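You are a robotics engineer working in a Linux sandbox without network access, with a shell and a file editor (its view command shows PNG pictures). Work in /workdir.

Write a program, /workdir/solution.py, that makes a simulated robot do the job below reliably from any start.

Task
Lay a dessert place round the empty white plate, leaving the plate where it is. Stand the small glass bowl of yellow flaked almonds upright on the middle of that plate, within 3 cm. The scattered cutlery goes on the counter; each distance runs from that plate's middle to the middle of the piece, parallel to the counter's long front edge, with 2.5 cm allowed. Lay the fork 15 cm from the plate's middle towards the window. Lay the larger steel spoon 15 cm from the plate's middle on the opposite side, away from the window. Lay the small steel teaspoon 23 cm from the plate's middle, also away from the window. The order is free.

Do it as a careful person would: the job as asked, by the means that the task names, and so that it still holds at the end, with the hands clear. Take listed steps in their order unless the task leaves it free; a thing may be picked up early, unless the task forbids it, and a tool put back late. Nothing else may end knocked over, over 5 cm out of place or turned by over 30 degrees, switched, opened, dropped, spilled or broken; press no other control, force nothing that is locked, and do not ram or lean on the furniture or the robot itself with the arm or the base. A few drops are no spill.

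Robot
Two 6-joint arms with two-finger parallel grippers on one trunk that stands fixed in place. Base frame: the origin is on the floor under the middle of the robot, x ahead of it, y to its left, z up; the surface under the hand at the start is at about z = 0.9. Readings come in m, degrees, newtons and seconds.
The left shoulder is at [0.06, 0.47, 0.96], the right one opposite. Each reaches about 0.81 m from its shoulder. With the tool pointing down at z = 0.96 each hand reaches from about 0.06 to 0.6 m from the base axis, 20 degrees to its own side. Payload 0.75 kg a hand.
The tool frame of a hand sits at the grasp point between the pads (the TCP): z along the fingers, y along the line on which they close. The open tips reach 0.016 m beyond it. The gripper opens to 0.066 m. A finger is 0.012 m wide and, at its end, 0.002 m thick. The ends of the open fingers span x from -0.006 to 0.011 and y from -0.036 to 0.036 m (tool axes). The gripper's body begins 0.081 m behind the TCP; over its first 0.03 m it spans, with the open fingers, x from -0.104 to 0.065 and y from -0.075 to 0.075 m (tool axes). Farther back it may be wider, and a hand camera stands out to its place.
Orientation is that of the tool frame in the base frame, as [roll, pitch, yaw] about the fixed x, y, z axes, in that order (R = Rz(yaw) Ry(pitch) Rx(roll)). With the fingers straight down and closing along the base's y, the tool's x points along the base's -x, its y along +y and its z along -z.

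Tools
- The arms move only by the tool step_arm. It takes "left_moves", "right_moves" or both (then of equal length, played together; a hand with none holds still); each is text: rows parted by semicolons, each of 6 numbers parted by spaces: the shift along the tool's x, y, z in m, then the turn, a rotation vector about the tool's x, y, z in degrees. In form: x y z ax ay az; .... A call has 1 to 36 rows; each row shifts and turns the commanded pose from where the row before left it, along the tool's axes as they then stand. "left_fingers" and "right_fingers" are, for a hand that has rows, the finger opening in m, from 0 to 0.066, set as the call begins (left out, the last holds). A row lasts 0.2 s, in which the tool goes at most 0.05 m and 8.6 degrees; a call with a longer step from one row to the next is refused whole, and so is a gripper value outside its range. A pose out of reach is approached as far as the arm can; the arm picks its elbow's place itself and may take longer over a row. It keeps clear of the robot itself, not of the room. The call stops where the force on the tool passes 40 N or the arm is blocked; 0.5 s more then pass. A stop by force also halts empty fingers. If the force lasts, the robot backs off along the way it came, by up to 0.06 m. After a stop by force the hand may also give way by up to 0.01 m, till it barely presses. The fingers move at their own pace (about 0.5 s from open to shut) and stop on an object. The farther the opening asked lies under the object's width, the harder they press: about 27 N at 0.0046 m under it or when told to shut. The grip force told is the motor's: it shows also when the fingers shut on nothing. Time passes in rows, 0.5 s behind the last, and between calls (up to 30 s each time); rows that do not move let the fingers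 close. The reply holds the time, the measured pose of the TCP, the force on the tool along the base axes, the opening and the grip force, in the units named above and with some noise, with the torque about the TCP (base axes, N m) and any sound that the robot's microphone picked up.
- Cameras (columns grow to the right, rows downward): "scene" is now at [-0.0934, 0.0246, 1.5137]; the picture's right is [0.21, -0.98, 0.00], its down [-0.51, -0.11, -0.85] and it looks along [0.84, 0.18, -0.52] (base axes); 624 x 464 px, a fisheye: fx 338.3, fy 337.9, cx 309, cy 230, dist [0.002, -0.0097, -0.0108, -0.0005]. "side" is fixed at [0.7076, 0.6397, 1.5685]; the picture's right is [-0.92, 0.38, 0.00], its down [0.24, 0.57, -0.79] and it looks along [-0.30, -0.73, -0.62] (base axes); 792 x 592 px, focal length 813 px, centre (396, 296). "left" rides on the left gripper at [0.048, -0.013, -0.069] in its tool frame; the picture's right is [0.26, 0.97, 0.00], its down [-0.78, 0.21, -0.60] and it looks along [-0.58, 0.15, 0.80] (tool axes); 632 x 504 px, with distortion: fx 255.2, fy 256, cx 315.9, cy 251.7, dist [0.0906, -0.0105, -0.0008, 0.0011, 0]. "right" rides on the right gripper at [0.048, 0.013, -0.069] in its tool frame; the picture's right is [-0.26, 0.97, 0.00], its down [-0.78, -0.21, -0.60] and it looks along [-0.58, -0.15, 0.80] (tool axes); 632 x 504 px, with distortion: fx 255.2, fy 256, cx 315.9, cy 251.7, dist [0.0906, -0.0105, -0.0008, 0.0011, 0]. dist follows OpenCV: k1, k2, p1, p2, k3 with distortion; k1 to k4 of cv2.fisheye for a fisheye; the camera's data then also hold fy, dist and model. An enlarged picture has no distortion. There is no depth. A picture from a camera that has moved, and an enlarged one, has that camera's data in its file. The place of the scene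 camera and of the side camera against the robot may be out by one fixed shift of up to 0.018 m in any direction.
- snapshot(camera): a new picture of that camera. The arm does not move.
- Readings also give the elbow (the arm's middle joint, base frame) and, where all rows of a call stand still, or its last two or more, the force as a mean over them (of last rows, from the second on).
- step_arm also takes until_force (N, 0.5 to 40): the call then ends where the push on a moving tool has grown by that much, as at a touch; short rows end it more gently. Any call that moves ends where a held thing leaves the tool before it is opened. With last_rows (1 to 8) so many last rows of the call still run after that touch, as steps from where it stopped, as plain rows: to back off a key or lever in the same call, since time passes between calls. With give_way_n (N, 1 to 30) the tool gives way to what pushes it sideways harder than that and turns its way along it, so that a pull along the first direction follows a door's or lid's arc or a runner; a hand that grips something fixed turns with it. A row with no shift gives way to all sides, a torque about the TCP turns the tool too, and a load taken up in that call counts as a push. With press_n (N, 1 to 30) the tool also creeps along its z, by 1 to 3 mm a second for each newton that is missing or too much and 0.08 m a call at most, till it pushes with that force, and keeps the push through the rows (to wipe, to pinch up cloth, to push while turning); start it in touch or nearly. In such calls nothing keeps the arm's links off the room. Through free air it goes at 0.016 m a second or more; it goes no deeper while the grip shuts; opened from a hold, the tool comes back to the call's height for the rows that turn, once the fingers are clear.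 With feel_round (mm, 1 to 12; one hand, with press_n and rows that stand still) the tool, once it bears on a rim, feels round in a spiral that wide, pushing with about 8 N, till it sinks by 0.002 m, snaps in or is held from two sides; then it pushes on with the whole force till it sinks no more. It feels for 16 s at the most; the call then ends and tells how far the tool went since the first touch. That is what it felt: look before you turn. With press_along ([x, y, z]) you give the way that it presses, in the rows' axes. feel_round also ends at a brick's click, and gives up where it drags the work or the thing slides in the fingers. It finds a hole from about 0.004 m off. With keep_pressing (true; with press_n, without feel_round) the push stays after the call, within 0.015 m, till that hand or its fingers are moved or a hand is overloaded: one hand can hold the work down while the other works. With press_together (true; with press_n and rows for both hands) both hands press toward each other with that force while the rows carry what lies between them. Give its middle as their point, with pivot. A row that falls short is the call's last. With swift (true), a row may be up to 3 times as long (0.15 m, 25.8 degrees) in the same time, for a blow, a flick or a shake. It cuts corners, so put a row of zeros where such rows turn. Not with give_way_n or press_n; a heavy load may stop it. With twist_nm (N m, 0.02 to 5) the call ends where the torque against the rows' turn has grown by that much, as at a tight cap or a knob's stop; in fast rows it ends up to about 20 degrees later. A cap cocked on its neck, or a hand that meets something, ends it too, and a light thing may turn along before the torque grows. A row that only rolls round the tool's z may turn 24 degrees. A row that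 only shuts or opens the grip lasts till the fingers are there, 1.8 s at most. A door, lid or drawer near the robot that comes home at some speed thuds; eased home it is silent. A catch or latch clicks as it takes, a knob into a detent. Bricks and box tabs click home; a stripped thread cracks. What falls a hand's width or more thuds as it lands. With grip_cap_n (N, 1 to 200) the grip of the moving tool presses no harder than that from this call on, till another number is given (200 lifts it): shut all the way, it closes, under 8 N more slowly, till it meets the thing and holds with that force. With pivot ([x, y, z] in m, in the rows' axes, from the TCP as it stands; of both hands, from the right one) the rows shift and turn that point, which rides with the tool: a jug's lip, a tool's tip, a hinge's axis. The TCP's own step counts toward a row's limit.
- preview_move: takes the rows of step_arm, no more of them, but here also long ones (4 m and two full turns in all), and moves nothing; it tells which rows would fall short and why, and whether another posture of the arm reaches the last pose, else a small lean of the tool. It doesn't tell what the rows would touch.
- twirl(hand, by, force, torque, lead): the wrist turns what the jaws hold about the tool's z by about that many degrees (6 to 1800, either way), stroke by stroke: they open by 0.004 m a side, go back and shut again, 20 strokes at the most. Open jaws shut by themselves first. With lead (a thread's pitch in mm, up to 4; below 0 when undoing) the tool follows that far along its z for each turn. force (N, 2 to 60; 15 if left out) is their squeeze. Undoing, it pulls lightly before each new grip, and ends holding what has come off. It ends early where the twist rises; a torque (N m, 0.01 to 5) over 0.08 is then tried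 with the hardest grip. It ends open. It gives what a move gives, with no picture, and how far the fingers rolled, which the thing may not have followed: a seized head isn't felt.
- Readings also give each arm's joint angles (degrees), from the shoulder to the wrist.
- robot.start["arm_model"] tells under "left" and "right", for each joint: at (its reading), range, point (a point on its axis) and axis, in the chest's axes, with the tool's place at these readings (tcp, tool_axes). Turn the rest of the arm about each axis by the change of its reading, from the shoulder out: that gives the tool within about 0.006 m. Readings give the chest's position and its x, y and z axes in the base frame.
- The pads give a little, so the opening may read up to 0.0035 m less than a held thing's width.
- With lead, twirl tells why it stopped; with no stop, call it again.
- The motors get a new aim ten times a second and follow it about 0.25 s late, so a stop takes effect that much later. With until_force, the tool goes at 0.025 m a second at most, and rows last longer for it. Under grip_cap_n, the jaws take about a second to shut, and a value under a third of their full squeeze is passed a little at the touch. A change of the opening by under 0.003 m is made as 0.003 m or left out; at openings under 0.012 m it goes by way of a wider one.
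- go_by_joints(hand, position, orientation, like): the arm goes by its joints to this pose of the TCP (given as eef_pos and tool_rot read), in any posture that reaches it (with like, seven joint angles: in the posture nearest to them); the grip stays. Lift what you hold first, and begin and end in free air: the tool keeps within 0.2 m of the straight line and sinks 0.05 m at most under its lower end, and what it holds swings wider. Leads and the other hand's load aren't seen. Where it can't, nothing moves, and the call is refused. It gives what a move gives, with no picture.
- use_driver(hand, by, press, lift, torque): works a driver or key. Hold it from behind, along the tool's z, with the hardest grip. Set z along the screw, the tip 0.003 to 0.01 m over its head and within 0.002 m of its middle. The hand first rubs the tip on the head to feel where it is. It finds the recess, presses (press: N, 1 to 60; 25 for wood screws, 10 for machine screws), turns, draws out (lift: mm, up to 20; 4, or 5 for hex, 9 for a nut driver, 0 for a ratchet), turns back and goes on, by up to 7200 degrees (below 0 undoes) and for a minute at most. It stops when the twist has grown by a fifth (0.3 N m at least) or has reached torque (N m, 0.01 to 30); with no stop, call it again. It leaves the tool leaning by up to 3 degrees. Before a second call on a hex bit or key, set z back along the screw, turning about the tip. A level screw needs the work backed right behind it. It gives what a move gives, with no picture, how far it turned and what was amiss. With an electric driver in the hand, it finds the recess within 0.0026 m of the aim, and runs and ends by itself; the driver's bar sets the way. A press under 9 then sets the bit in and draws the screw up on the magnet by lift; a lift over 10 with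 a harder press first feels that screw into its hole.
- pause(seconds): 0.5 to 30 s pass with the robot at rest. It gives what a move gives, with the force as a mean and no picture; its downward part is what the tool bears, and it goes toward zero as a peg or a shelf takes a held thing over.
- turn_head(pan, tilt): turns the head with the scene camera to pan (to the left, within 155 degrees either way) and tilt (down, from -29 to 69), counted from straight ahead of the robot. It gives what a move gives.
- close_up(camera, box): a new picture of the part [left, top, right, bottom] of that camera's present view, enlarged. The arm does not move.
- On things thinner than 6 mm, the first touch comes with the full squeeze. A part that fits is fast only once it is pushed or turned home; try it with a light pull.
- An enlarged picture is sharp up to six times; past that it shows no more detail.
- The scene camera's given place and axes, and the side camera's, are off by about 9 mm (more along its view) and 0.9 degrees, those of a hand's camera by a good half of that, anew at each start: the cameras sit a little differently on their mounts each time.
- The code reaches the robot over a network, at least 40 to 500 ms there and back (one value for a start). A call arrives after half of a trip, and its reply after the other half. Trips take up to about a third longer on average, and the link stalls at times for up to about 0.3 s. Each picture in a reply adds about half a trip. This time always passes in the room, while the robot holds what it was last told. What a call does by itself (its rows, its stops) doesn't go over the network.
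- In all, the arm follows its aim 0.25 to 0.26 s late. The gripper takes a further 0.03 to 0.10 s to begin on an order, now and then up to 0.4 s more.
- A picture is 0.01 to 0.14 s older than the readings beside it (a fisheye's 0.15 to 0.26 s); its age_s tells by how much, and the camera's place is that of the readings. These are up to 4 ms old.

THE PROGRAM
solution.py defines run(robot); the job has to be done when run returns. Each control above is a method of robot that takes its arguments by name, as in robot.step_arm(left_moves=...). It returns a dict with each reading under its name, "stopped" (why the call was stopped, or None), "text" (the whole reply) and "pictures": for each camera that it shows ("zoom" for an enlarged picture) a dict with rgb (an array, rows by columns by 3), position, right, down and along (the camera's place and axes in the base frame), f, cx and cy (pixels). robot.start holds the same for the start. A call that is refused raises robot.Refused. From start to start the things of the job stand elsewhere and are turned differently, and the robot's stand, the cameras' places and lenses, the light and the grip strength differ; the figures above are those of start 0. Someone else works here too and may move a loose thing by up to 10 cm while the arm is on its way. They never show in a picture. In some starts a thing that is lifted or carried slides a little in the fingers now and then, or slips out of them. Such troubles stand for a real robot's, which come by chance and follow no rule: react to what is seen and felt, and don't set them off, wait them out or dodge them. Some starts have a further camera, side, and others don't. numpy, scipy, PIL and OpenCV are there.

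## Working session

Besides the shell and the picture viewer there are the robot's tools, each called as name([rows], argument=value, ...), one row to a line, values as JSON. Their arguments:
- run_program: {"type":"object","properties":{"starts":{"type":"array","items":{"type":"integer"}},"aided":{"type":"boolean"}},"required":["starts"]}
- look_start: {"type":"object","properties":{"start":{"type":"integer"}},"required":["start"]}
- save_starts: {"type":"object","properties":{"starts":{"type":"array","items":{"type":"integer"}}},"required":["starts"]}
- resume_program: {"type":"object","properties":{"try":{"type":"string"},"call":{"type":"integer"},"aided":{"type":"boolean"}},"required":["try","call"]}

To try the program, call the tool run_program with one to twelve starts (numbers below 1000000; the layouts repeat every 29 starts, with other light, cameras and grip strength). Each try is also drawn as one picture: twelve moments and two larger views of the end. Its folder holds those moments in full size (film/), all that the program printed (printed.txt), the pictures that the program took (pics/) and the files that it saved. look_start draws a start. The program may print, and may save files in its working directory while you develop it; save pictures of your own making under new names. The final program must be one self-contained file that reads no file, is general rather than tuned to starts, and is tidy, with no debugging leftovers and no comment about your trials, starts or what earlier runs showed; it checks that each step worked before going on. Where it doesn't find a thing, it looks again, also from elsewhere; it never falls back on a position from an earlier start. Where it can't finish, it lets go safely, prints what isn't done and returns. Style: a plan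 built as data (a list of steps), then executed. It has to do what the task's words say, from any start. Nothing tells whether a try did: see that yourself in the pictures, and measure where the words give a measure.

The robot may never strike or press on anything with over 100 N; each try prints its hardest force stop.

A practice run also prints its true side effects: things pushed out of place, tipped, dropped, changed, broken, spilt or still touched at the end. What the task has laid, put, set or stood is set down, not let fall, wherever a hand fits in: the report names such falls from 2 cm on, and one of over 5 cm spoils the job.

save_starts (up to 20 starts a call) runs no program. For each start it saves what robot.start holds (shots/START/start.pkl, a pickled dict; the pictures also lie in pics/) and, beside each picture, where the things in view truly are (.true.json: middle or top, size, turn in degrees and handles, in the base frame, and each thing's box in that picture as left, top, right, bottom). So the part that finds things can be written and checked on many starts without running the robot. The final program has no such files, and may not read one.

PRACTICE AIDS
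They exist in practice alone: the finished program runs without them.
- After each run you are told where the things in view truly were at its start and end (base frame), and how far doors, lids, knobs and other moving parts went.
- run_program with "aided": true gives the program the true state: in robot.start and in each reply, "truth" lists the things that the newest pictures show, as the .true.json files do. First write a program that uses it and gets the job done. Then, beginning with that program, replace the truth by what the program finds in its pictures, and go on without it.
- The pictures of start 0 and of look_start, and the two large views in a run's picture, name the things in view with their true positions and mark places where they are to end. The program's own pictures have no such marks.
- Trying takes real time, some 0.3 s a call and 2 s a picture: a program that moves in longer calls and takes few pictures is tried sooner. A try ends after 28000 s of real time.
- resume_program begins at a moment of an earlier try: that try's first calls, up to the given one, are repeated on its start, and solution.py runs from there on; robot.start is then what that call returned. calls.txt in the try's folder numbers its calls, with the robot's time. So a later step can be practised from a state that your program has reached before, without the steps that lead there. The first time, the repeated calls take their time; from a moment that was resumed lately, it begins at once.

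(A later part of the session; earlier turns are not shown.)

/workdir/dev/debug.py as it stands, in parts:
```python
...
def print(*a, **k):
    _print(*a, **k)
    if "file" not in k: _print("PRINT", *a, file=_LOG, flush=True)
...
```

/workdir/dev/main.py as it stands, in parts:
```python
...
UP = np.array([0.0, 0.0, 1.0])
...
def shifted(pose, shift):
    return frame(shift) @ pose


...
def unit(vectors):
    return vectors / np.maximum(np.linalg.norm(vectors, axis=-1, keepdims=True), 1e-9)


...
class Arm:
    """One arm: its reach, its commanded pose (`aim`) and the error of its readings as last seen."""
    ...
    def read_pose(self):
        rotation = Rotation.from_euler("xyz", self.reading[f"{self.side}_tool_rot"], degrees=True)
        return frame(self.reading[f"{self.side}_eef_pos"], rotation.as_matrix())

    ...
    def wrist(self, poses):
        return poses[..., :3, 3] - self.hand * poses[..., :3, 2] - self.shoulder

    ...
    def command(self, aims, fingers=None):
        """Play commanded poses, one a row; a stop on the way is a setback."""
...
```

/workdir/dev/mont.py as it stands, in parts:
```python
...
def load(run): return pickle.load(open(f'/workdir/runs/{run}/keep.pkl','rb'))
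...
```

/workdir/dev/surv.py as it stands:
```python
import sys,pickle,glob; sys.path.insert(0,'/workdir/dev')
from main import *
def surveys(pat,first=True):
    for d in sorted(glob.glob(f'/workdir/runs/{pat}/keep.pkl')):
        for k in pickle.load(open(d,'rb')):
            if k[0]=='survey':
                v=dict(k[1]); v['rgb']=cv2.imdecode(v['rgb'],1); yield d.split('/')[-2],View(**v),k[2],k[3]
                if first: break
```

```bash
cd /workdir; sed -n 880,1200p dev/main.py; cat dev/debug.py; cat dev/short.sh dev/mk.sh dev/ed.py
```

```text
        super().__init__(survey, SURVEY_BOX, 0.001)
        dx, dy = (cv2.Sobel(blur(self.shade, 0.7), -1, *order) for order in ((0, 1), (1, 0)))
        clear_view = cv2.erode(np.uint8(self.seen), np.ones((19, 19))) > 0
        on_counter = clear_view & ((self.points - front[:3, 3]) @ front[:3, 0] > 0.025)
        usual = np.median(blur(dx * dx + dy * dy, 4)[on_counter])
        outlines = on_counter & (np.hypot(blur(dx * dx - dy * dy, 4), blur(2 * dx * dy, 4)) > 2.9 * usual)
        self.distance = self.cell * cv2.distanceTransform(np.uint8(~outlines), cv2.DIST_L2, 3)

    def crowding(self, tools, opening):
        """How closely the hand comes to clutter at each of these poses, from 0 to 1."""
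        points = np.vstack(hand_points(opening)) @ tools[:, :3, :3].transpose(0, 2, 1) + tools[:, None, :3, 3]
        cells = np.clip((points[..., :2] - self.low) / self.cell, 0, np.subtract(self.distance.shape, 1)).astype(int)
        near = np.clip(1 - self.distance[cells[..., 0], cells[..., 1]] / 0.04, 0, 1)
        return (near * np.clip((CLUTTER_TOP - points[..., 2]) / 0.03, 0, 1)).max(1)


class Planner:
    """Builds the list of transfers, following in `places` where the things will lie on the way."""

    def __init__(self, arms, front, places, clutter, failures):
        self.arms, self.clutter, self.failures = arms, clutter, failures
        self.places, self.goals = dict(places), goals_for(places, front)
        askew = [name for name in PIECES
                 if name in places and abs(wrapped(yaw_of(places[name]) - yaw_of(front))) > MOST_ASKEW]
        waiting = [name for name in places if name in misplaced(places, front, 0.6) + askew]
        in_the_way = [other for other in PIECES if other in places and not all(
            room_for(name, self.goals[name], {other: places[other]}, 0.008) for name in waiting if name != other)]
        self.waiting = [name for name in SETTING if name in waiting + in_the_way]

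    def distrust(self, name, tools):
        """How often the thing has failed to be moved by a hand turned like each of these poses."""
        return sum(np.sum(tools[:, :3, :3] * (failed.source @ failed.grasp)[:3, :3], axis=(1, 2)) > 2.98
                   for failed in self.failures if failed.thing == name)

    def transfer(self, name, source, goal):
        """The easiest way for one arm to take a thing from source to goal, or None."""
        obstacles, best = posts_without(self.places, name), None
        for holds, arm in itertools.product(HOLDS[name], self.arms):
            to_beat = best.cost - holds.cost if best else np.inf
            if to_beat <= 0:
                continue
            ends = source @ holds.poses, goal @ holds.poses
            costs = [arm.strain(ends[0]) + holds.taking_costs + 0.3 * self.distrust(name, ends[0]),
                     arm.strain(ends[1]) + holds.laying_costs]
            if costs[0].min() + costs[1].min() >= to_beat:
                continue
            costs = [cost + 8 * self.clutter.crowding(tools, holds.opening) for cost, tools in zip(costs, ends)]
            grasp, release = (next((k for k in np.argsort(cost) if cost[k] < to_beat
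                                    and hand_fits(tools[k], holds.opening, obstacles)), None)
                              for cost, tools in zip(costs, ends))
            if grasp is not None and release is not None and costs[0][grasp] + costs[1][release] < to_beat:
                best = Transfer(name, arm, holds.opening, source, holds.poses[grasp], goal, holds.poses[release],
                                holds.cost + costs[0][grasp] + costs[1][release])
        return best

    def off_the_goals(self, name, pose):
        return room_for(name, pose, {**self.goals, "plate": self.places["plate"]}, 0.015)

    def first_legs(self, name):
        """Transfers to the free places, within reach of both arms, where a thing can wait on its way."""
        for spot, yaw in itertools.product(RELAY_SPOTS, np.radians([0] if name == "bowl" else [0, 60, -60])):
            pose = lying(spot, yaw)
            if room_for(name, pose, self.places, 0.025) and self.off_the_goals(name, pose):
                if leg := self.transfer(name, self.places[name], pose):
                    yield leg

    def route(self, name):
        """The transfers that bring a thing to its goal: one, or two by way of a free place."""
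        if not room_for(name, self.goals[name], self.places, 0.008):
            return None
        direct = self.transfer(name, self.places[name], self.goals[name])
        if direct and direct.cost < 3.5:
            return [direct]
        routes = [[direct], *([leg, self.transfer(name, leg.goal, self.goals[name])] for leg in self.first_legs(name))]
        return min(filter(all, routes), default=None,
                   key=lambda route: sum(1 + leg.cost + 3 * apart(leg.source, leg.goal) for leg in route))

    def plan(self):
        """The transfers that finish the job, as far as it can be done, in an order that finds each goal free."""
        plan = []
        while route := next(filter(None, map(self.route, self.waiting)), None):
            plan += route
            self.waiting.remove(route[-1].thing)
            self.places[route[-1].thing] = route[-1].goal
        if plan:
            return plan
        asides = (leg for name in self.waiting if not self.off_the_goals(name, self.places[name])
                  for leg in self.first_legs(name))
        return sorted(asides, key=lambda leg: leg.cost)[:1]


# ---------------------------------------------------------------- doing it

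HEAD_POSES = [{"pan": -5, "tilt": 44}, {"pan": 5, "tilt": 48}, {"pan": -15, "tilt": 40}]
# Squares of the head's view that cover the counter, as (right, down) slopes of their middles.
TILES = [(u, 0.19) for u in spread(0.72, 0.36)] + [(u, -0.16) for u in (-0.54, -0.18, 0.18, 0.54)]
TILE_HALF = 0.19
# Places from which the hands search the counter for what the head does not find.
LOOKOUTS = {"left": [(0.24, 0.3), (0.44, 0.3), (0.44, 0.06), (0.24, 0.06)],
            "right": [(0.24, -0.44), (0.48, -0.44), (0.48, -0.19), (0.24, -0.19)]}
LOOKOUT_Z = COUNTER_Z + 0.17
CARRY_HEIGHT, CARRY_CLEARANCE = 0.026, 0.015
ON_EDGE = 0.003       # a handle that leaves the fingers less open than this is held by its faces


def lifts_along(way, name, hold, obstacles):
    """How much each waypoint has to be raised for the hand and the thing in it to pass over the obstacles."""
    own = posts(name, np.eye(4))
    points = np.vstack([placed(np.linalg.inv(hold), own[:, :3] * [1, 1, 0]), *hand_points(0.01)])
    widths = np.pad(own[:, 2:3], ((0, len(points) - len(own)), (0, 0)))
    lifts = []
    for pose in way:
        at = placed(pose, points)
        near = gaps(at, obstacles) < widths + 0.02
        lifts.append(np.max(near * (obstacles[:, 3] + CARRY_CLEARANCE - at[:, 2:]), initial=0))
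    return ndimage.uniform_filter1d(ndimage.maximum_filter1d(lifts, 7), 3)


class Waiter:
    """Keeps what is known of the counter and carries the plan out."""

    def __init__(self, robot):
        self.robot = robot
        self.arms = [Arm(robot, side) for side in PARKED]
        self.survey = self.head_error = self.front = None
        self.places, self.failures = {}, []

    def tile(self, middle):
        """An enlarged, undistorted square of the head camera's view."""
        fisheye = self.robot.start["pictures"]["scene"]
        outline = middle + TILE_HALF * np.array([(u, v) for u in (-1, 0, 1) for v in (-1, 0, 1)])
        lens = np.array([[fisheye["f"], 0, fisheye["cx"]], [0, fisheye["fy"], fisheye["cy"]], [0, 0, 1]])
        grid = cv2.fisheye.distortPoints(outline[None], lens, np.array(fisheye["dist"], float)).reshape(3, 3, 2)
        box = grid[0, :, 0].max(), grid[:, 0, 1].max(), grid[2, :, 0].min(), grid[:, 2, 1].min()
        return View.of(self.robot.close_up(camera="scene", box=[round(side) for side in box])["pictures"]["zoom"])

    def photograph(self):
        for arm in self.arms:
            arm.park()
        return stitch([self.tile(middle) for middle in TILES])

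    def find_counter(self):
        """Take the first survey, set the head camera's pose right and find the counter's front edge."""
        for head in HEAD_POSES:
            self.robot.turn_head(**head)
            survey = self.photograph()
            self.head_error = head_error(survey, [arm.snapshot() for arm in self.arms])
            self.survey = survey.moved(self.head_error)
            self.front = Edges(self.survey, SURVEY_BOX).front_edge()
            if self.front is not None:
                return self.find_places()
        raise Setback("the counter's front edge is not to be seen")

    def survey_again(self):
        self.survey = self.photograph().moved(self.head_error)
        self.find_places()

    def find_places(self):
        """Find the things in the survey; the hands look from close by for any that it does not show."""
        self.places = find_things(self.survey, SURVEY_BOX, self.front, {})
        for arm in self.arms:
            for spot in LOOKOUTS[arm.side]:
                if len(self.places) < len(THINGS):
                    arm.go(lying(spot, z=LOOKOUT_Z) @ FINGERS_DOWN)
                    box = box_round(np.add(spot, (0.08, 0)), 0.28)
                    self.places = find_things(arm.look(self.survey), box, self.front, self.places)
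            arm.park()

    def plate_shift(self):
        """How far the plate has moved since the survey, if the head sees enough of its rim."""
        middle = self.places["plate"][:3, 3]
        view = self.tile((self.survey.pixels(middle) - self.survey.centre) / self.survey.focal).moved(self.head_error)
        rings = Edges(view, box_round(middle, 0.24), COUNTER_Z + PLATE_RIM).rings(PLATE_RADIUS, 0.3)
        return (rings[0][1] - middle) * [1, 1, 0] if rings else np.zeros(3)

    def close_in(self, step):
        """Bring the open fingers towards the thing along their own axis, watching it. Gives its pose."""
        arm, name, source = step.arm, step.thing, step.source
        back = -(source @ step.grasp)[:3, 2]
        hover = shifted(source @ step.grasp, 0.16 * back)
        arm.go(shifted(hover, max(SAFE_Z - hover[2, 3], 0) * UP), fingers=OPEN)
        arm.look(self.survey, self.places.get("bowl"))
        for distance in (0.1, 0.065, 0.04) if name == "bowl" else (0.1, 0.065):
            arm.go(shifted(source @ step.grasp, distance * back), 0.015, step.opening if distance < 0.05 else None)
            source = find_near(arm.look(self.survey, self.places.get("bowl")), name, source)
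            if source is None:
                raise Setback(f"the {name} is not where it was")
        return source

    def take(self, step):
        """Grip the thing. Gives the tool's pose at the grip, and its error from the planned hold."""
        arm, name = step.arm, step.thing
        tool = self.close_in(step) @ step.grasp
        if name == "bowl":
            arm.go(shifted(tool, -0.014 * tool[:3, 2]), 0.008)
            arm.settle(tool, 0.004)
            if np.linalg.norm(arm.pose()[:3, 3] - tool[:3, 3]) > 0.011:
                raise Setback(f"the {arm.side} hand does not get down to the bowl's wall")
        else:
            arm.go(shifted(tool, 0.035 * UP), 0.01, step.opening)
            arm.look(self.survey, self.places.get("bowl"))
            arm.settle(shifted(tool, 0.014 * UP), 0.006)
            touch = arm.sink_to_touch(tool[:3, 3] - 0.018 * UP)
            if touch is None or touch > tool[2, 3] + 0.018:
                raise Setback(f"the {arm.side} hand does not feel the counter beside the {name}")
        arm.grip(0.0)
        if not arm.holds_something():
            raise Setback(f"the fingers missed the {name}")
        if name in PIECES and arm.opening() < ON_EDGE:
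            raise Setback(f"the {name} has rolled on to its edge in the fingers")
        # The pinch draws the thing sideways to the fingers, so only the rest of the error remains.
        error = tool[:3, :3].T @ (arm.pose()[:3, 3] - tool[:3, 3]) * [1, 0, 1]
        return arm.pose(), frame(error)

    def carry(self, step, hold, tool):
        """Carry the thing low to above `tool`, round tall things, in short calls that keep the height."""
        arm, obstacles = step.arm, posts_without(self.places, step.thing)
        start, end = arm.pose(), shifted(tool, CARRY_HEIGHT * UP)
        ways = [arm.way(start, end, 0.012)]
        for detour in (0.12, 0.2):
            corner = shifted(end, -detour * self.front[:3, 0])
            ways.append(arm.way(start, corner, 0.012) + arm.way(corner, end, 0.012))
        way, lifts = min(((way, lifts_along(way, step.thing, hold, obstacles)) for way in ways),
                         key=lambda route: route[1].max() + 0.0005 * len(route[0]))
        way = [shifted(pose, lift * UP) for pose, lift in zip(way, lifts)]
        arm.rise(lifts[0])
        for first in range(0, len(way), 2):
            arm.follow(way[first:first + 2])
            if not arm.holds_something():
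                raise Setback(f"the {step.thing} slipped from the fingers")

    def put(self, step, hold, tool):
        """Lower the thing until it rests."""
        arm = step.arm
        arm.look(self.survey, arm.pose() @ np.linalg.inv(hold) if step.thing == "bowl" else self.places.get("bowl"))
        arm.settle(shifted(tool, max(arm.pose()[2, 3] - tool[2, 3], 0.02) * UP), 0.006)
        arm.sink_to_touch(tool[:3, 3] - 0.005 * UP)

    def let_go(self, step):
        step.arm.grip(step.opening)
        step.arm.rise(0.045, unit(UP - step.arm.pose()[:3, 2]))

    def put_back(self, step, hold, taken_at):
        """Return a thing that is still in the fingers to where it was taken, or at least lower it."""
        if step.arm.holds_something():
            with suppress(Setback):
                self.carry(step, hold, taken_at)
        if step.arm.holds_something():
            step.arm.sink_to_touch(np.append(step.arm.pose()[:2, 3], taken_at[2, 3] - 0.015))

    def transfer(self, step):
        arm = step.arm
        try:
            taken_at, error = self.take(step)
            hold = step.release @ error
            try:
                arm.rise(CARRY_HEIGHT + (0.006 if step.thing == "bowl" else 0))
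                self.carry(step, hold, step.goal @ hold)
                goal = shifted(step.goal, self.plate_shift()) if step.goal[2, 3] > COUNTER_Z else step.goal
                if apart(goal, step.goal) > 0.02:
                    raise Setback("the plate has moved")
                self.put(step, hold, goal @ hold)
            except Setback:
                self.put_back(step, hold, taken_at)
                raise
        finally:
            self.let_go(step)

    def execute(self, plan):
        """Carry the steps out, each checked by a new survey."""
        for step in plan:
            print(f"{step.thing}: {step.arm.side} hand, to x {step.goal[0, 3]:.3f}, y {step.goal[1, 3]:.3f}")
            expected = {**self.places, step.thing: step.goal}
            try:
                self.transfer(step)
            except Setback:
                self.failures.append(step)
                raise
            self.survey_again()
            if any(name not in self.places or apart(self.places[name], pose) > 0.012 for name, pose in expected.items()):
                return

    def build_plan(self):
        if "plate" not in self.places:
            return []
        clutter = Clutter(self.survey, self.front, self.places)
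        return Planner(self.arms, self.front, self.places, clutter, self.failures).plan()

    def lay_place(self):
        """Plan and work, and plan anew whenever the counter is not as the plan expects."""
        look = self.find_counter
        for _ in range(MOST_PLANS):
            try:
                if look:
                    look()
                look = None
                plan = self.build_plan()
                if not plan:
                    return
                self.execute(plan)
            except Setback as setback:
                print(f"setback: {setback}")
                look = self.find_counter if self.front is None else self.survey_again
        if look:
            with suppress(Setback):
                look()


def run(robot):
    waiter = Waiter(robot)
    waiter.lay_place()
    undone = misplaced(waiter.places, waiter.front, 1.0) if "plate" in waiter.places else list(SETTING)
    print(f"not done, as not seen in place: {', '.join(undone)}" if undone else "done: the place is laid")


# ---- debug hooks (dev only)
import pickle as _pickle, time as _time, traceback as _tb, sys as _sys
_LOG = open("log.txt", "w")
_KEEP = []
def _log(*a):
    print(*a, file=_LOG, flush=True)
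np.set_printoptions(precision=1, suppress=True, linewidth=220)
def _who():
    f = _sys._getframe(2); out = []
    while f and len(out) < 4:
        n = f.f_code.co_name
        if not n.startswith("_") and not n.startswith("<"): out.append(n)
        f = f.f_back
    return "<".join(out)
def _rpy(p):
    return np.degrees(to_rotvec(p[:3, :3] @ FINGERS_DOWN[:3, :3]))
_command = Arm.command
def _cmd(self, aims, *a, **k):
    try:
        return _command(self, aims, *a, **k)
    finally:
        r = self.reading; s = self.side
        _KEEP.append(("cmd", s, _who(), list(aims), self.aim, self.read_pose(), r[s + "_joint angles"], self.opening(), r["time"], r[s + "_ft_force"], r[s + "_torque"], r["text"]))
        _log("t%.0f %s n%d %s aim %s lag %s rotlag %s true %s rot %s w%.1f g%.0f F%s %s" % (r["time"], s[0], len(aims), _who(), self.aim[:3, 3] * 1000,
             (self.read_pose()[:3, 3] - self.aim[:3, 3]) * 1000, np.degrees(to_rotvec(self.read_pose()[:3, :3] @ self.aim[:3, :3].T)), self.pose()[:3, 3] * 1000, _rpy(self.pose()), 1000 * self.opening(), r[s + "_grip_force"], np.array(r[s + "_ft_force"]), r["stopped"] or ""))
        if "sound" in r["text"] or "hear" in r["text"]: _log("   TEXT", r["text"][-200:].replace("\n", " | "))
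Arm.command = _cmd
_N = [0]
_snapshot = Arm.snapshot
def _snap(self):
    m = self.mount; v = _snapshot(self); _N[0] += 1; self._last = v
    if m is not self.mount: _log("   MOUNT", self.side, round(self.mount.score, 2), self.mount.pose[:3, 3] * 1000)
    return v
Arm.snapshot = _snap
_look = Arm.look
def _lk(self, *a, **k):
    t = _time.process_time(); v = _look(self, *a, **k)
    _log("   LOOK #%d %s %s shift %s turn %s true %s  %.1fs" % (_N[0], _who(), "n%d" % _FIX[0] if _FIX[0] else "FAILED", self.shift_error * 1000, np.degrees(to_rotvec(self.turn_error)), self.pose()[:3, 3] * 1000, _time.process_time() - t))
    _KEEP.append(("look", _N[0], self.side, _who(), vars(v if v is not None else self._last), v is not None, self.pose(), self.opening()))
    return v
Arm.look = _lk
_find_near = find_near
def find_near(view, name, pose, *a, **k):
    r = _find_near(view, name, pose, *a, **k)
    _log("   NEAR", name, None if r is None else ((r[:3, 3] - pose[:3, 3]) * 1000, round(math.degrees(wrapped(yaw_of(r) - yaw_of(pose))), 1)))
    _KEEP.append(("near", _N[0], name, pose, r))
    return r
_look_round = Waiter.find_places
def _lr(self, *a, **k):
    r = _look_round(self, *a, **k)
    _log("SURVEY", {n: (p[:3, 3] * 1000).round().tolist() + [round(math.degrees(yaw_of(p)))] for n, p in self.places.items()})
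    v = dict(vars(self.survey)); v["rgb"] = cv2.imencode(".jpg", v["rgb"], [1, 97])[1]
    _KEEP.append(("survey", v, dict(self.places), self.front))
    return r
Waiter.find_places = _lr
_ps = Waiter.plate_shift
def _ps2(self):
    r = _ps(self); _log("   PLATESHIFT", r * 1000); return r
Waiter.plate_shift = _ps2
_locate = locate
_FIX = [None]
def locate(*a, **k):
    r = _locate(*a, **k); _FIX[0] = None if r is None else len(r[1]); return r
_print = print
def print(*a, **k):
    _print(*a, **k)
    if "file" not in k: _print("PRINT", *a, file=_LOG, flush=True)
_run = run
def run(robot):
    _KEEP.append(("start", {k: v for k, v in robot.start.items() if k != "pictures"}))
    try:
        _run(robot)
    except Exception:
        _log(_tb.format_exc()); raise
    finally:
        _pickle.dump(_KEEP, open("keep.pkl", "wb"))

_take = Waiter.take
def _tk(self, step):
    r = _take(self, step); _log("   TAKEN", step.thing, "error", (_TOOL[0][:3, :3].T @ (r[0][:3, 3] - _TOOL[0][:3, 3])) * 1000, "dz %.1f" % (1000 * (r[0][2, 3] - _TOOL[0][2, 3])),
        "rot", np.degrees(to_rotvec(_TOOL[0][:3, :3].T @ r[0][:3, :3])), "w%.1f" % (1000 * step.arm.opening())); return r
Waiter.take = _tk
_close_in = Waiter.close_in
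_TOOL = [None]
def _ci(self, step):
    r = _close_in(self, step); _TOOL[0] = r @ step.grasp; return r
Waiter.close_in = _ci
#!/bin/bash
sed -e 's/<transfer<lay_place<run//; s/<transfer<lay_place//; s/<transfer//; s/follow<//; s/rotlag \[[^]]*\] //; s/aim \[[^]]*\] //; s/F\[[^]]*\]//; s/  */ /g; s/\[ /[/g' | cut -c1-200
#!/bin/bash
cd /workdir
if [ "$1" = d ]; then cat dev/main.py dev/debug.py > solution.py; else cp dev/main.py solution.py; fi
python3 -m py_compile solution.py && rm -rf __pycache__
s=open('/workdir/dev/main.py').read()
def rep(a,b,cnt=1):
    global s
    assert s.count(a)==cnt,(s.count(a),a)
    s=s.replace(a,b)
def between(a,b,new):
    global s
    i=s.index(a); j=s.index(b,i) if b else len(s); s=s[:i]+new+s[j:]
def save(): open('/workdir/dev/main.py','w').write(s)
```

```bash
cd /workdir; ls runs | tail -12; grep -n "force" runs/012_start30/log.txt | head -3 | cut -c1-400; n=$(grep -n "force" runs/012_start30/log.txt | head -1 | cut -d: -f1); sed -n "$((n-22)),$((n+16))p" runs/012_start30/log.txt | sed -e 's/<transfer<lay_place<run//; s/<transfer<lay_place//; s/<transfer//; s/follow<//;s/  */ /g; s/\[ /[/g' | cut -c1-290
```

```text
011_start24
011_start3
011_start7
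011_start9
012_start17
012_start29
012_start3
012_start30
012_start31
012_start41
012_start43
012_start9
78:t138 l n2 follow<carry<transfer<execute aim [ 371.4 -133.6  958.7] lag [0. 0. 0.] rotlag [0. 0. 0.] true [ 371.3 -137.3  964.1] rot [ -14.1  -43.2 -109.6] w2.7 g33 F[-17.8  30.9  -7.4] stopped in row 2 (left hand): the force on the tool passed its limit at 40 N (the readings are from after the stop); the commanded pose is now the measured one
103:PRINT setback: the left arm stopped: stopped in row 2 (left hand): the force on the tool passed its limit at 40 N (the readings are from after the stop); the commanded pose is now the measured one
125:t214 l n2 follow<carry<transfer<execute aim [ 438.3 -102.   949.4] lag [0. 0. 0.] rotlag [0. 0. 0.] true [ 435.  -109.2  955. ] rot [-26.2 -29.7  -2.8] w3.0 g33 F[-17.5  33.2  -7.3] stopped in row 2 (left hand): the force on the tool passed its limit at 40 N (the readings are from after the stop); the commanded pose is now the measured one
t94 r n11 go<park<photograph aim [280.8 -470.9 1173.5] lag [2.7 -0.5 -6.4] rotlag [1. 1.1 0.2] true [283.5 -471.4 1167.1] rot [1.5 -0.8 25.7] w65.9 g0 F[0.8 1.4 -8.9] 
SURVEY {'plate': [553.0, 101.0, 900.0, 0], 'bowl': [416.0, -168.0, 900.0, 0], 'fork': [310.0, 174.0, 900.0, -75], 'spoon': [324.0, -148.0, 900.0, 71], 'teaspoon': [553.0, -321.0, 900.0, -30]}
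PRINT bowl: left hand, to x 0.553, y 0.101
t117 l n21 go<close_in<take aim [332.2 -56.8 1069.6] lag [-1.4 4.1 1.6] rotlag [0.5 0. 0.2] true [330.8 -52.7 1071.2] rot [-14.2 -47.7 -111.4] w65.9 g0 F[-10.4 18.6 -7.2] 
 LOOK #8 close_in<take<execute n48 shift [-1. -4. 5.3] turn [-1.7 -1.1 1.4] true [329.8 -56.7 1076.5] 0.4s
t120 l n5 go<close_in<take aim [347.2 -94.5 1016.1] lag [-2.8 2.6 1.5] rotlag [0.3 -0.2 -0.2] true [343.4 -95.9 1022.9] rot [-15.5 -47.9 -112.3] w65.9 g0 F[-13.2 20.4 -4.6] 
 LOOK #9 close_in<take<execute n53 shift [0.1 -3.6 6.3] turn [-1.4 -1. 1.3] true [344.5 -95.5 1023.9] 0.5s
 NEAR bowl (array([4.2, 7.2, 0. ]), 0.0)
t122 l n3 go<close_in<take aim [357. -108.9 989.1] lag [-3.1 1.8 1.9] rotlag [0.5 0.2 -0.4] true [354. -110.7 997.3] rot [-15.7 -47. -112.1] w65.9 g0 F[-14.1 21.1 -3.8] 
 LOOK #10 close_in<take<execute n32 shift [-0.1 -3.7 5.4] turn [-1.5 -1. 1.4] true [353.8 -110.8 996.4] 0.3s
 NEAR bowl (array([-0.7, 1.3, 0. ]), 0.0)
t125 l n2 go<close_in<take aim [360.5 -123. 971. ] lag [-0.3 3.1 1.3] rotlag [0.4 0.3 -0.1] true [360.1 -123.6 977.7] rot [-15.4 -47.6 -111.6] w40.0 g0 F[-12.8 24. -2.6] 
 LOOK #11 close_in<take<execute FAILED shift [-0.1 -3.7 5.4] turn [-1.5 -1. 1.4] true [360.1 -123.6 977.7] 0.5s
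 NEAR bowl (array([0.2, 0.3, 0. ]), 0.0)
t128 l n4 go<take aim [361.8 -141. 952.3] lag [0.8 1.8 2.6] rotlag [0. -0.1 0.3] true [362.5 -142.9 960.3] rot [-15. -48. -111.6] w40.0 g0 F[-15.7 28.4 -4.9] 
t129 l n2 go<settle<take aim [362.8 -148.7 940.5] lag [0.7 1.3 2.1] rotlag [0.3 -0.5 0.1] true [363.4 -151.1 948. ] rot [-15. -47.4 -112.3] w40.0 g0 F[-17.2 29.2 -5. ] 
t131 l n3 grip<take<execute aim [362.8 -148.7 940.5] lag [0.1 1.1 -0.4] rotlag [0.5 -0.2 0.1] true [362.8 -151.3 945.5] rot [-15.1 -47.1 -112.3] w2.7 g33 F[-13.5 23.4 0.4] 
 TAKEN bowl error [0.7 -1.7 2.6] dz -3.0 rot [0.2 0.3 0.3] w2.7
t133 l n3 nudge<rise<execute aim [362.8 -148.7 972.5] lag [-0.3 1.3 -6.5] rotlag [1. 0.1 0.2] true [362.4 -151.1 971.4] rot [-15.1 -46.3 -112.3] w2.7 g33 F[-15.9 27.8 -8.7] 
t134 l n1 nudge<rise<execute aim [362.8 -148.7 978.6] lag [-1. 1.3 -9.1] rotlag [1.1 0.4 0.2] true [361.7 -151.1 974.9] rot [-15.3 -46.1 -112.2] w2.7 g33 F[-15.5 25.7 -8.6] 
t135 l n1 nudge<rise<carry aim [362.8 -148.7 983. ] lag [-1.1 0.8 -5.2] rotlag [0.8 0.4 0.1] true [361.6 -151.6 983.2] rot [-15.5 -46.4 -112.2] w2.7 g33 F[-16.8 30.1 -9.1] 
t136 l n2 carry<execute aim [366.1 -143.4 979.2] lag [-2.4 -1.4 -11.4] rotlag [1.1 0.4 -0.3] true [363.6 -148.5 973.2] rot [-14.9 -45.3 -111.8] w2.7 g33 F[11.8 -20.2 4.4] 
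t138 l n2 carry<execute aim [371.4 -133.6 958.7] lag [0. 0. 0.] rotlag [0. 0. 0.] true [371.3 -137.3 964.1] rot [-14.1 -43.2 -109.6] w2.7 g33 F[-17.8 30.9 -7.4] stopped in row 2 (left hand): the force on the tool passed its limit at 40 N (the readings are from after the stop); the commande
t139 l n1 nudge<rise<carry<put_back aim [371.4 -133.6 970.4] lag [-0.8 0. -1.7] rotlag [-0. 0.1 -0.2] true [370.5 -137.3 974.1] rot [-14.3 -43.2 -109.8] w2.7 g32 F[-13.5 25. -6.7] 
t140 l n2 carry<put_back aim [363.7 -147.6 979.6] lag [-0.5 2.2 -0.9] rotlag [0.5 0.2 0.1] true [363.1 -149.1 984.1] rot [-14.6 -46.5 -112.1] w2.7 g33 F[-11.6 21.6 -4. ] 
t141 l n1 nudge<sink_to_touch<put_back aim [363.7 -147.6 976.6] lag [0.3 0.7 3. ] rotlag [-0. 0.1 0.1] true [363.9 -150.6 985. ] rot [-14.7 -47.1 -112.1] w2.7 g32 F[-6.5 14. -0.9] 
t142 l n1 nudge<sink_to_touch<put_back aim [363.3 -146.8 973.6] lag [0.3 -0.9 2.9] rotlag [-0.2 -0. 0.1] true [363.5 -151.5 981.9] rot [-14.7 -47.4 -112. ] w2.7 g33 F[5.5 -9.3 6.1] 
t143 l n1 nudge<sink_to_touch<put_back aim [363.1 -145.7 970.6] lag [-0.1 -1.3 -4. ] rotlag [0.3 0.3 0.1] true [362.9 -150.6 972. ] rot [-14.7 -46.7 -112.1] w2.6 g33 F[9.2 -15.6 5.3] 
t144 l n1 nudge<sink_to_touch<put_back aim [363.2 -144.9 967.6] lag [-0.8 -1.5 -6.3] rotlag [0.5 0.4 -0. ] true [362.3 -150.1 966.7] rot [-14.8 -46.4 -112.2] w2.6 g33 F[9.8 -17.1 5.7] 
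t146 l n1 nudge<sink_to_touch<put_back aim [363.6 -144.4 964.6] lag [-1.6 -1.6 -7.4] rotlag [0.6 0.4 -0.2] true [361.9 -149.7 962.6] rot [-14.8 -46.3 -112.4] w2.6 g33 F[9.5 -17.7 3.8] 
t147 l n1 nudge<sink_to_touch<put_back aim [364.2 -144.1 961.6] lag [-2.1 -2. -6.6] rotlag [0.5 0.4 -0.2] true [362. -149.8 960.4] rot [-14.8 -46.5 -112.4] w2.6 g33 F[9.1 -17.7 4.3] 
t148 l n1 nudge<sink_to_touch<put_back aim [364.8 -143.8 958.6] lag [-2.7 -2.4 -5.4] rotlag [0.4 0.3 -0.2] true [362. -149.8 958.6] rot [-14.8 -46.5 -112.4] w2.6 g32 F[10.2 -16.5 4.8] 
t149 l n1 nudge<sink_to_touch<put_back aim [365.3 -143.4 955.6] lag [-3.2 -2.6 -5.2] rotlag [0.4 0.3 -0.2] true [362. -149.7 955.8] rot [-14.8 -46.5 -112.4] w2.6 g33 F[9. -16.1 4.8] 
t150 l n1 nudge<sink_to_touch<put_back aim [365.9 -143.1 952.6] lag [-3.1 -3.3 -3.1] rotlag [0.2 0.2 -0.3] true [362.7 -150.1 954.9] rot [-14.9 -46.8 -112.4] w2.6 g33 F[8.5 -13.3 4. ] 
t152 l n1 nudge<sink_to_touch<put_back aim [366.1 -142.6 949.6] lag [-2.8 -2.9 -4.3] rotlag [0.4 0.2 -0.2] true [363.2 -149.2 950.7] rot [-14.8 -46.6 -112.4] w2.6 g33 F[8.4 -16. 4.3] 
t153 l n1 nudge<sink_to_touch<put_back aim [366. -142.5 946.6] lag [-2.9 -2.7 -4.4] rotlag [0.4 0.2 -0.1] true [363. -148.9 947.6] rot [-14.7 -46.6 -112.3] w2.6 g33 F[9.1 -15.1 4.5] 
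t154 l n1 nudge<sink_to_touch<put_back aim [366.1 -142.7 943.6] lag [-2.6 -2.3 -2.5] rotlag [0.3 0.3 -0.2] true [363.4 -148.7 946.5] rot [-14.9 -46.7 -112.4] w2.6 g33 F[6.8 -12.9 3.9] 
t155 l n1 nudge<sink_to_touch<put_back aim [365.9 -142.8 940.6] lag [-1.9 -2.1 -1.5] rotlag [0.1 0.2 -0.1] true [363.9 -148.7 944.5] rot [-14.9 -46.9 -112.2] w2.6 g33 F[8.4 -13.1 4.6] 
t156 l n1 nudge<sink_to_touch<put_back aim [365.5 -143.1 937.6] lag [-1.1 -2.8 0.7] rotlag [-0.1 0. -0.1] true [364.3 -149.5 943.7] rot [-14.7 -47.2 -112.2] w2.6 g33 F[7.5 -13.3 5.3] 
```

```bash
cd /workdir/dev; cat t30.py; cat t11.py; cd ..; for s in 31 41 43; do n=$(grep -n "force on" runs/012_start$s/log.txt | head -1 | cut -d: -f1); echo == $s; sed -n "$((n-3)),$((n+2))p" runs/012_start$s/log.txt | sed -e 's/<transfer<lay_place<run//; s/<transfer<lay_place//; s/<transfer//; s/follow<//;s/  */ /g; s/\[ /[/g' | cut -c1-250; done
```

```text
import sys,pickle,glob,numpy as np; sys.path.insert(0,'/workdir/dev')
from main import *
rows=[]
for d in sorted(sum((glob.glob('/workdir/runs/%s_start*'%a) for a in sys.argv[1:]),[])):
    K=pickle.load(open(d+'/keep.pkl','rb'))
    class R: start=K[0][1]
    arms={s:Arm(R,s) for s in ('left','right')}
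    for k in K:
        if k[0]=='cmd':
            a=arms[k[1]]; sl=a.upper+a.fore-np.linalg.norm(a.wrist(k[5])); sa=a.upper+a.fore-np.linalg.norm(a.wrist(k[4]))
            rows.append((np.linalg.norm(k[9]),sl*1000,sa*1000,d[-11:],k[2][:30],k[7]*1000,np.array(k[9]),k[6][3]))
rows.sort(key=lambda r:-r[0])
for r in rows[:14]: print('%.0f slack %.0f aimslack %.0f'%r[:3],*r[3:])
A=np.array([r[:2] for r in rows])
for lo,hi in ((0,15),(15,20),(20,25),(25,30),(30,40),(40,50),(50,70),(70,100),(100,400)):
    m=(A[:,1]>=lo)&(A[:,1]<hi)
    if m.any(): print(lo,hi,m.sum(),np.percentile(A[m,0],[50,90,99,100]).round(0))
import sys,pickle,time,glob,json,copy
from surv import *
np.set_printoptions(precision=3,suppress=True,linewidth=200)
class R: pass
NAMES={'plate':'side plate','bowl':'smoked glass bowl','fork':'fork','spoon':'spoon','teaspoon':'teaspoon'}
def desc(t):
    z=(t.source@t.grasp)[:3,2]; z2=(t.goal@t.release)[:3,2]; e=''
    if t.thing=='bowl':
        p=(t.source@t.grasp)[:3,3]-t.source[:3,3]; e=' az%.0f cam%.0f'%(np.degrees(np.arctan2(p[1],p[0])),np.degrees(np.arccos(-((t.source@t.grasp)[:3,:3]@[-.6,0,.8])[2])))
        if t.goal[2,3]==COUNTER_Z: e+=' ->%.2f,%.2f'%tuple(t.goal[:2,3])
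    return '%s/%s c%.1f t%.0f sl%.0f/%.0f'%(t.thing[:4],t.arm.side[0],t.cost,np.degrees(np.arccos(-z[2])),*[1000*(t.arm.upper+t.arm.fore-np.linalg.norm(t.arm.wrist(p))) for p in (t.source@t.grasp,t.goal@t.release)])+e+('' if t.opening>0.03 else ' NARROW')
def layout(s):
    T={}
    for f in glob.glob(f'../shots/{s}/pics/*.true.json'):
        for t in json.load(open(f))['things']: T[t['name']]=t
    return {n:lying(T[m]['centre'],np.radians(T[m]['yaw']) if n in PIECES else 0) for n,m in NAMES.items()}
n,v,pl,fr=next(surveys('011_start0')); C0=Clutter(v,fr,pl)
def clutter_for(L):
    C=copy.copy(C0); C.low=C0.low+(L['bowl'][:2,3]-[0.689,-0.208]); return C
if __name__=='__main__':
  for s in range(29):
    r=R(); r.start=pickle.load(open(f'../shots/{s}/start.pkl','rb')); L=layout(s)
    t0=time.time(); plan=Planner([Arm(r,h) for h in PARKED],lying((0.24,0)),L,clutter_for(L),[]).plan()
    print(s,' | '.join(desc(t) for t in plan),'%.1fs'%(time.time()-t0))
== 31
t210 l n4 nudge<rise<let_go aim [563.4 115.1 1005.5] lag [0.1 0.1 -27.2] rotlag [1. 2.4 -0.1] true [559.3 116.4 970.8] rot [-15.9 -16.3 32. ] w40.3 g0 F[-1.5 2.3 -9.3] 
t211 l n2 nudge<rise<let_go aim [560. 117. 1023.6] lag [1.3 0. -26.6] rotlag [0.9 2.4 0. ] true [557.1 118.2 989.5] rot [-16. -16.3 32.1] w40.3 g0 F[0.4 0.3 -9.3] 
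t212 l n2 go<park<photograph aim [560. 117. 1066.6] lag [0.1 1.1 2.4] rotlag [-0.7 0.2 0.2] true [560.1 118.1 1069. ] rot [-20.8 -16.7 36.1] w40.3 g0 F[-25.2 18.6 -13.2] 
t213 l n17 go<park<photograph aim [553. 125. 1053.8] lag [0. 0. 0.] rotlag [0. 0. 0.] true [553. 125. 1053.8] rot [-17.9 -15.4 33.7] w66.1 g0 F[-26. 19.2 -14.3] stopped in row 4 (left hand): the force on the tool passed its limit at 40 N (the reading
PRINT setback: the left arm stopped: stopped in row 4 (left hand): the force on the tool passed its limit at 40 N (the readings are from after the stop); the commanded pose is now the measured one
t217 l n17 go<park<photograph aim [280. 440. 1160.] lag [5.8 -0.2 -4.4] rotlag [-0.6 0.2 -0.1] true [285.8 439.8 1155.6] rot [-0.6 -0. -35.1] w66.1 g0 F[12.3 -2.6 8.4] 
== 41
 TAKEN bowl error [-1.3 0.2 1.7] dz -1.0 rot [0.3 0.2 0.1] w3.1
t41 r n3 nudge<rise<execute aim [636.2 -143.2 984.7] lag [-0.3 -2.3 -10. ] rotlag [-1.3 0.6 -0.1] true [634. -145.8 977.5] rot [-0.8 -34.4 82.1] w3.1 g32 F[-33.4 -17.1 -10.2] 
t42 r n2 carry<execute aim [631.6 -141. 984.6] lag [2.3 -3. -14.6] rotlag [-1.5 1. 0.1] true [632. -144.3 972.8] rot [-0.6 -33.8 82.1] w3.1 g32 F[18.5 9.3 6.1] 
t43 r n2 carry<execute aim [623.6 -140.1 955.3] lag [0. 0. 0.] rotlag [0. 0. 0.] true [621.7 -140.4 958.1] rot [-0.5 -32.3 81.5] w3.1 g33 F[-29.6 -16. -8.4] stopped in row 2 (right hand): the force on the tool passed its limit at 40 N (the readings a
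t44 r n2 carry<put_back aim [636.5 -146.1 970.3] lag [-0.2 0.5 -0.4] rotlag [0.2 0.1 -0.3] true [634.4 -145.9 972.7] rot [-0.8 -34.6 81.7] w3.1 g33 F[-32.9 -16.7 -10.5] 
t45 r n1 nudge<sink_to_touch<put_back aim [636.5 -146.1 967.3] lag [0.4 0.5 2.9] rotlag [0.2 -0. -0.1] true [635. -145.9 973. ] rot [-0.8 -34.7 81.8] w3.1 g33 F[0.8 0.3 3.8] 
== 43
t252 r n4 nudge<rise<let_go aim [517.3 -68.4 973.8] lag [0.4 -4.2 -37.6] rotlag [-3.2 2. -0.4] true [528.7 -58.4 938.9] rot [6.2 -24.7 -1.6] w34.0 g0 F[-0.9 -2.5 -9.4] 
t253 r n3 nudge<rise<let_go aim [510.6 -70.5 1002. ] lag [0.9 -4.4 -37.4] rotlag [-3.2 2. -0.4] true [522.5 -60.7 967.3] rot [6.2 -24.7 -1.6] w34.0 g0 F[-1. -1.6 -9.2] 
t254 r n3 go<park<photograph aim [510.6 -70.5 1077.4] lag [1.4 -0.2 -7.7] rotlag [-1.4 -0. -0.4] true [512. -70.7 1069.7] rot [8.1 -24.2 -1.2] w34.0 g0 F[-22. -23.2 -12.8] 
t256 r n17 go<park<photograph aim [505.2 -79.1 1054.1] lag [0. 0. 0.] rotlag [0. 0. 0.] true [505.2 -79.1 1054.1] rot [6.5 -21.8 0.1] w65.9 g0 F[-23.7 -23.6 -13.7] stopped in row 4 (right hand): the force on the tool passed its limit at 40 N (the rea
PRINT setback: the right arm stopped: stopped in row 4 (right hand): the force on the tool passed its limit at 40 N (the readings are from after the stop); the commanded pose is now the measured one
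t260 r n17 go<park<photograph aim [280. -470. 1160.] lag [3.5 2.6 -6.1] rotlag [0.9 -0. -0.2] true [283.5 -467.4 1153.9] rot [0.9 -0.2 24.8] w65.9 g0 F[10.8 2.2 8.1] 
```

```bash
cd /workdir/dev; python3 t30.py 011 012; cat > t32.py <<'E'
import sys,pickle,glob,numpy as np; sys.path.insert(0,'/workdir/dev')
from main import *
for d in sorted(sum((glob.glob('/workdir/runs/%s_start*'%a) for a in sys.argv[1:]),[])):
    K=pickle.load(open(d+'/keep.pkl','rb'))
    class R: start=K[0][1]
    arms={s:Arm(R,s) for s in ('left','right')}; out=[]
    for s,a in arms.items():
        T=[]
        for k in K:
            if k[0]=='cmd' and k[1]==s:
                w=a.wrist(k[5]); r=np.linalg.norm(w); th=np.radians(k[6][3]); dd=a.upper*a.fore*abs(np.sin(th))/r
                T.append(np.dot(k[9],w/r)*dd)
        out.append('%s %s'%(s[0],np.percentile(T,[0,3,97,100]).round(2)))
    print(d[-11:],*out)
    prev={}
    for k in K:
        if k[0]=='cmd':
            a=arms[k[1]]
            sl=lambda p:1000*(a.upper+a.fore-np.linalg.norm(a.wrist(p)))
            if 'force on' in k[11] and k[1] in prev:
                print('   STOP',k[2][:25],'from aim %.0f read %.0f ->'%(sl(prev[k[1]][4]),sl(prev[k[1]][5])),[round(sl(p)) for p in k[3][:6]],'at %.0f'%sl(k[5]),k[11].split('stopped in ')[1][:6])
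            prev[k[1]]=k
print(a.upper,a.fore,a.hand)
E
python3 t32.py 011 012
```

```text
39 slack 27 aimslack 28 /011_start7 follow<go<put<transfer 3.7 [26.7 29.   1.6] 45.5
39 slack 13 aimslack 15 012_start30 follow<carry<transfer<execute 3.5 [ 17.5 -34.9  -0.6] 34.7
39 slack 11 aimslack 11 012_start30 follow<carry<put_back<transfer 3.0 [-18.4  33.4  -8. ] 32.5
39 slack 14 aimslack 14 012_start41 nudge<rise<transfer<execute 3.1 [-33.4 -17.1 -10.2] 36.0
38 slack 21 aimslack 20 011_start17 nudge<sink_to_touch<put<transf 2.8 [14.7 35.5 -1. ] 41.4
38 slack 16 aimslack 16 012_start41 follow<carry<put_back<transfer 3.1 [-32.9 -16.7 -10.5] 37.7
38 slack 17 aimslack 17 012_start30 follow<carry<transfer<execute 3.0 [-17.5  33.2  -7.3] 38.3
38 slack 18 aimslack 17 011_start17 follow<go<put<transfer 2.8 [14.9 35.2  0.6] 39.4
38 slack 8 aimslack 8 012_start30 nudge<rise<transfer<execute 3.7 [-16.1  33.5  -8.4] 29.9
38 slack 13 aimslack 13 012_start30 follow<carry<transfer<execute 2.9 [-19.2  31.5  -8.6] 35.3
38 slack 9 aimslack 10 012_start30 nudge<rise<transfer<execute 3.5 [-17.1  32.3  -8.9] 30.7
37 slack 18 aimslack 18 012_start30 grip<take<transfer<execute 3.2 [-17.3  33.2   0.1] 39.1
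37 slack 17 aimslack 19 012_start30 follow<go<settle<take 40.0 [-19.   31.7  -5.3] 38.3
37 slack 11 aimslack 10 012_start30 follow<carry<put_back<transfer 2.9 [-19.4  31.1  -7. ] 32.4
0 15 160 [29. 36. 39. 39.]
15 20 107 [28. 36. 38. 38.]
20 25 119 [26. 34. 36. 38.]
25 30 159 [19. 33. 36. 39.]
30 40 441 [20. 31. 35. 36.]
40 50 372 [19. 29. 33. 35.]
50 70 583 [16. 26. 30. 32.]
70 100 282 [19. 24. 28. 29.]
100 400 1616 [10. 18. 23. 25.]
/011_start0 l [-3.34 -3.11  3.63  3.82] r [-3.33 -3.19  3.64  3.91]
011_start15 l [-3.92 -3.73  4.25  4.36] r [-3.42 -3.33  3.67  3.87]
011_start16 l [-3.62 -3.48  3.25  3.36] r [-3.54 -3.47  3.39  3.61]
011_start17 l [-3.77 -3.74  3.61  3.89] r [-3.58 -3.29  3.72  3.92]
011_start24 l [-3.62 -3.61  2.06  2.86] r [-4.09 -3.89  4.19  4.3 ]
/011_start3 l [-3.85 -3.71  4.01  4.15] r [-3.72 -3.5   4.15  4.24]
   STOP follow<carry<transfer<exe from aim 13 read 13 -> [17, 23] at 17 row 2 
/011_start7 l [-3.81 -3.72  4.06  4.13] r [-3.91 -3.81  3.32  4.34]
/011_start9 l [-3.73 -3.66  3.85  4.01] r [-4.2  -4.09  4.3   4.44]
012_start17 l [-3.9  -3.73  3.69  3.81] r [-3.61 -3.24  2.79  3.29]
012_start29 l [-3.36 -3.18  3.43  3.67] r [-3.39 -3.17  3.55  3.95]
/012_start3 l [-3.78 -3.45  3.88  4.1 ] r [-3.53 -3.46  4.14  4.17]
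012_start30 l [-3.88 -3.71  3.75  3.88] r [-3.7  -3.49  4.14  4.3 ]
   STOP follow<carry<transfer<exe from aim 16 read 15 -> [20, 23] at 20 row 2 
   STOP follow<carry<transfer<exe from aim 12 read 11 -> [18, 22] at 17 row 2 
   STOP follow<go<park<photograph from aim 5 read 5 -> [7, 14, 23, 36, 50, 66] at 13 row 4 
   STOP follow<carry<transfer<exe from aim 12 read 10 -> [16, 20] at 13 row 2 
   STOP follow<go<park<photograph from aim 5 read 6 -> [7, 13, 21, 32, 45, 59] at 14 row 4 
   STOP follow<carry<transfer<exe from aim 15 read 13 -> [16, 18] at 15 row 2 
   STOP follow<go<park<photograph from aim 7 read 8 -> [7, 10, 13, 18, 24, 31] at 14 row 5 
   STOP follow<carry<transfer<exe from aim 9 read 9 -> [9, 11] at 10 row 2 
   STOP follow<go<park<photograph from aim 6 read 7 -> [6, 8, 12, 16, 21, 27] at 13 row 5 
   STOP follow<carry<transfer<exe from aim 11 read 9 -> [15, 18] at 15 row 2 
   STOP follow<go<park<photograph from aim 7 read 9 -> [9, 15, 24, 35, 49, 63] at 15 row 4 
012_start31 l [-3.9  -3.77  3.68  4.24] r [-3.63 -3.47  4.13  4.2 ]
   STOP follow<go<park<photograph from aim 8 read 8 -> [11, 17, 27, 39, 54, 69] at 14 row 4 
012_start41 l [-3.39 -3.22  3.61  3.79] r [-3.92 -3.74  4.13  4.54]
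   STOP follow<carry<transfer<exe from aim 16 read 15 -> [22, 26] at 22 row 2 
012_start43 l [-3.77 -3.73  3.24  4.  ] r [-4.01 -3.93  4.03  4.42]
   STOP follow<go<park<photograph from aim 6 read 6 -> [8, 16, 27, 40, 56, 72] at 13 row 4 
/012_start9 l [-3.81 -3.66  3.81  3.93] r [-4.19 -3.87  3.61  3.9 ]
0.30587937164836726 0.29998978315936026 0.19967255695262678
```

```bash
cd /workdir/dev; cat exp1.py callno.py; python3 callno.py 012_start30 "rise<carry" | head; head -c 600 ../runs/012_start30/calls.txt
```

```text
import numpy as np, cv2
from scipy.spatial.transform import Rotation
SIDE="right"; CAP=6
def run(robot):
    s=SIDE; pics=[]
    def pic():
        p=robot.close_up(camera=s,box=[215,120,415,320])["pictures"]["zoom"]["rgb"]; pics.append(cv2.resize(p,(420,420),interpolation=cv2.INTER_AREA))
    def step(rows,tag,**k):
        k={ (f"{s}_fingers" if a=="f" else a):b for a,b in k.items()}
        r=robot.step_arm(**{f"{s}_moves":rows},**k)
        print(tag,"t%.1f w%.1f g%.1f z%.1f"%(r["time"],1000*r[s+"_gripper_width"],r[s+"_grip_force"],1000*r[s+"_eef_pos"][2]),r["stopped"]); return r
    Z="0 0 0 0 0 0"
    pic()
    r=step(";".join([Z]*8),"shut",f=0.0,grip_cap_n=CAP); r=step(";".join([Z]*8),"wait"); pic()
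    R=Rotation.from_euler("xyz",r[s+"_tool_rot"],degrees=True).as_matrix(); up=R.T@[0,0,0.012]
    step(";".join(["%f %f %f 0 0 0"%tuple(up)]*4),"lift"); pic()
    for i in range(3): step(";".join([Z]*30),"hold")
    pic()
    for cap in (12,200):
        step(";".join([Z]*8),"cap%d"%cap,f=0.0,grip_cap_n=cap); step(";".join([Z]*30),"hold"); pic()
    cv2.imwrite("m.png",np.vstack([np.hstack(pics[:3]),np.hstack(pics[3:6])])[...,::-1])
# callno.py RUN pattern : call number (of calls.txt) of the call BEFORE each log line matching pattern
import sys,re,pickle
run,pat=sys.argv[1:3]
calls=[(int(l.split()[0]),float(l.split()[1])) for l in open(f'/workdir/runs/{run}/calls.txt') if l[0].isdigit()]
K=pickle.load(open(f'/workdir/runs/{run}/keep.pkl','rb'))
last=None
for k in K:
    if k[0]=='look': last=k[1]
    if k[0]=='cmd' and re.search(pat,k[2]):
        n=min(calls,key=lambda c:abs(c[1]-k[8]))[0]
        print(run,k[1],k[2],'call',n,'(resume from',n-1,') t',k[8],'w',k[7],'last look',last)
012_start30 left nudge<rise<carry<transfer call 83 (resume from 82 ) t 134.9 w 0.0027 last look 11
012_start30 left nudge<rise<carry<put_back call 86 (resume from 85 ) t 138.8 w 0.0027 last look 11
1 1.4 s turn_head
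2 4.7 s step_arm
3 7.8 s step_arm
4 8.2 s close_up
5 8.8 s close_up
6 9.4 s close_up
7 10.1 s close_up
8 10.7 s close_up
9 11.3 s close_up
10 11.9 s close_up
11 12.5 s close_up
12 13.1 s close_up
13 14.3 s snapshot
14 15.2 s snapshot
15 34.5 s step_arm
16 34.9 s snapshot
17 37.4 s step_arm
18 37.9 s snapshot
19 40.2 s step_arm
20 40.6 s snapshot
21 42.7 s step_arm
22 43.0 s snapshot
23 45.4 s step_arm
24 47.0 s step_arm
25 48.6 s step_arm
26 50.1 s step_arm
27 51.3 s step_arm
28 52.5 s step_arm
29 53.9 s step_arm
30 55.1 s step_arm
31 56.5 s step_arm
32 57.7 s step_arm
33 59.
```

```bash
cd /workdir; cp solution.py dev/solution_dbg_backup.py; cat > dev/exp2.py <<'E'

def run(robot):
    import pickle
    K=pickle.load(open('/workdir/runs/012_start30/keep.pkl','rb')) if False else None
    np.set_printoptions(precision=1,suppress=True,linewidth=200)
    robot.start.setdefault("arm_model",MODEL)
    a=Arm(robot,"left")
    def show(tag):
        r=a.reading; p=a.read_pose(); w=a.wrist(p); F=np.array(r["left_ft_force"])
        print(tag,"sl %.0f aimsl %.0f z %.0f aimz %.0f |F| %.0f Fr %.0f"%(1000*(a.upper+a.fore-np.linalg.norm(w)),1000*(a.upper+a.fore-np.linalg.norm(a.wrist(a.aim))),1000*p[2,3],1000*a.aim[2,3],np.linalg.norm(F),F@unit(w)),np.array(r["left_joint angles"])[[1,3,5]],r["stopped"] and r["stopped"][:20])
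    out=unit(a.wrist(a.aim)*[1,1,0])
    def move(shift,n,tag):
        try: a.command([shifted(a.aim,np.array(shift)*(k+1)/n) for k in range(n)])
        except Setback: pass
        show(tag)
    show("start")
    for i in range(12): move(-out*0.003+UP*0.001,1,"in3")
    def home():
        s=a.upper+a.fore-np.linalg.norm(a.wrist(a.aim))
        move(out*(s-0.012)+UP*(0.99-a.aim[2,3]),20,"out")
    for n in (20,10,5):
        home(); move(-out*0.04+UP*0.01,n,"in40/%d"%n)
E
python3 - <<'E'
import pickle
K=pickle.load(open('/workdir/runs/012_start30/keep.pkl','rb'))
open('/workdir/solution.py','w').write(open('/workdir/dev/main.py').read()+"\nMODEL=%r\n"%(K[0][1]['arm_model'],)+open('/workdir/dev/exp2.py').read())
E
python3 -m py_compile solution.py && rm -rf __pycache__
```

```text
(no output)
```

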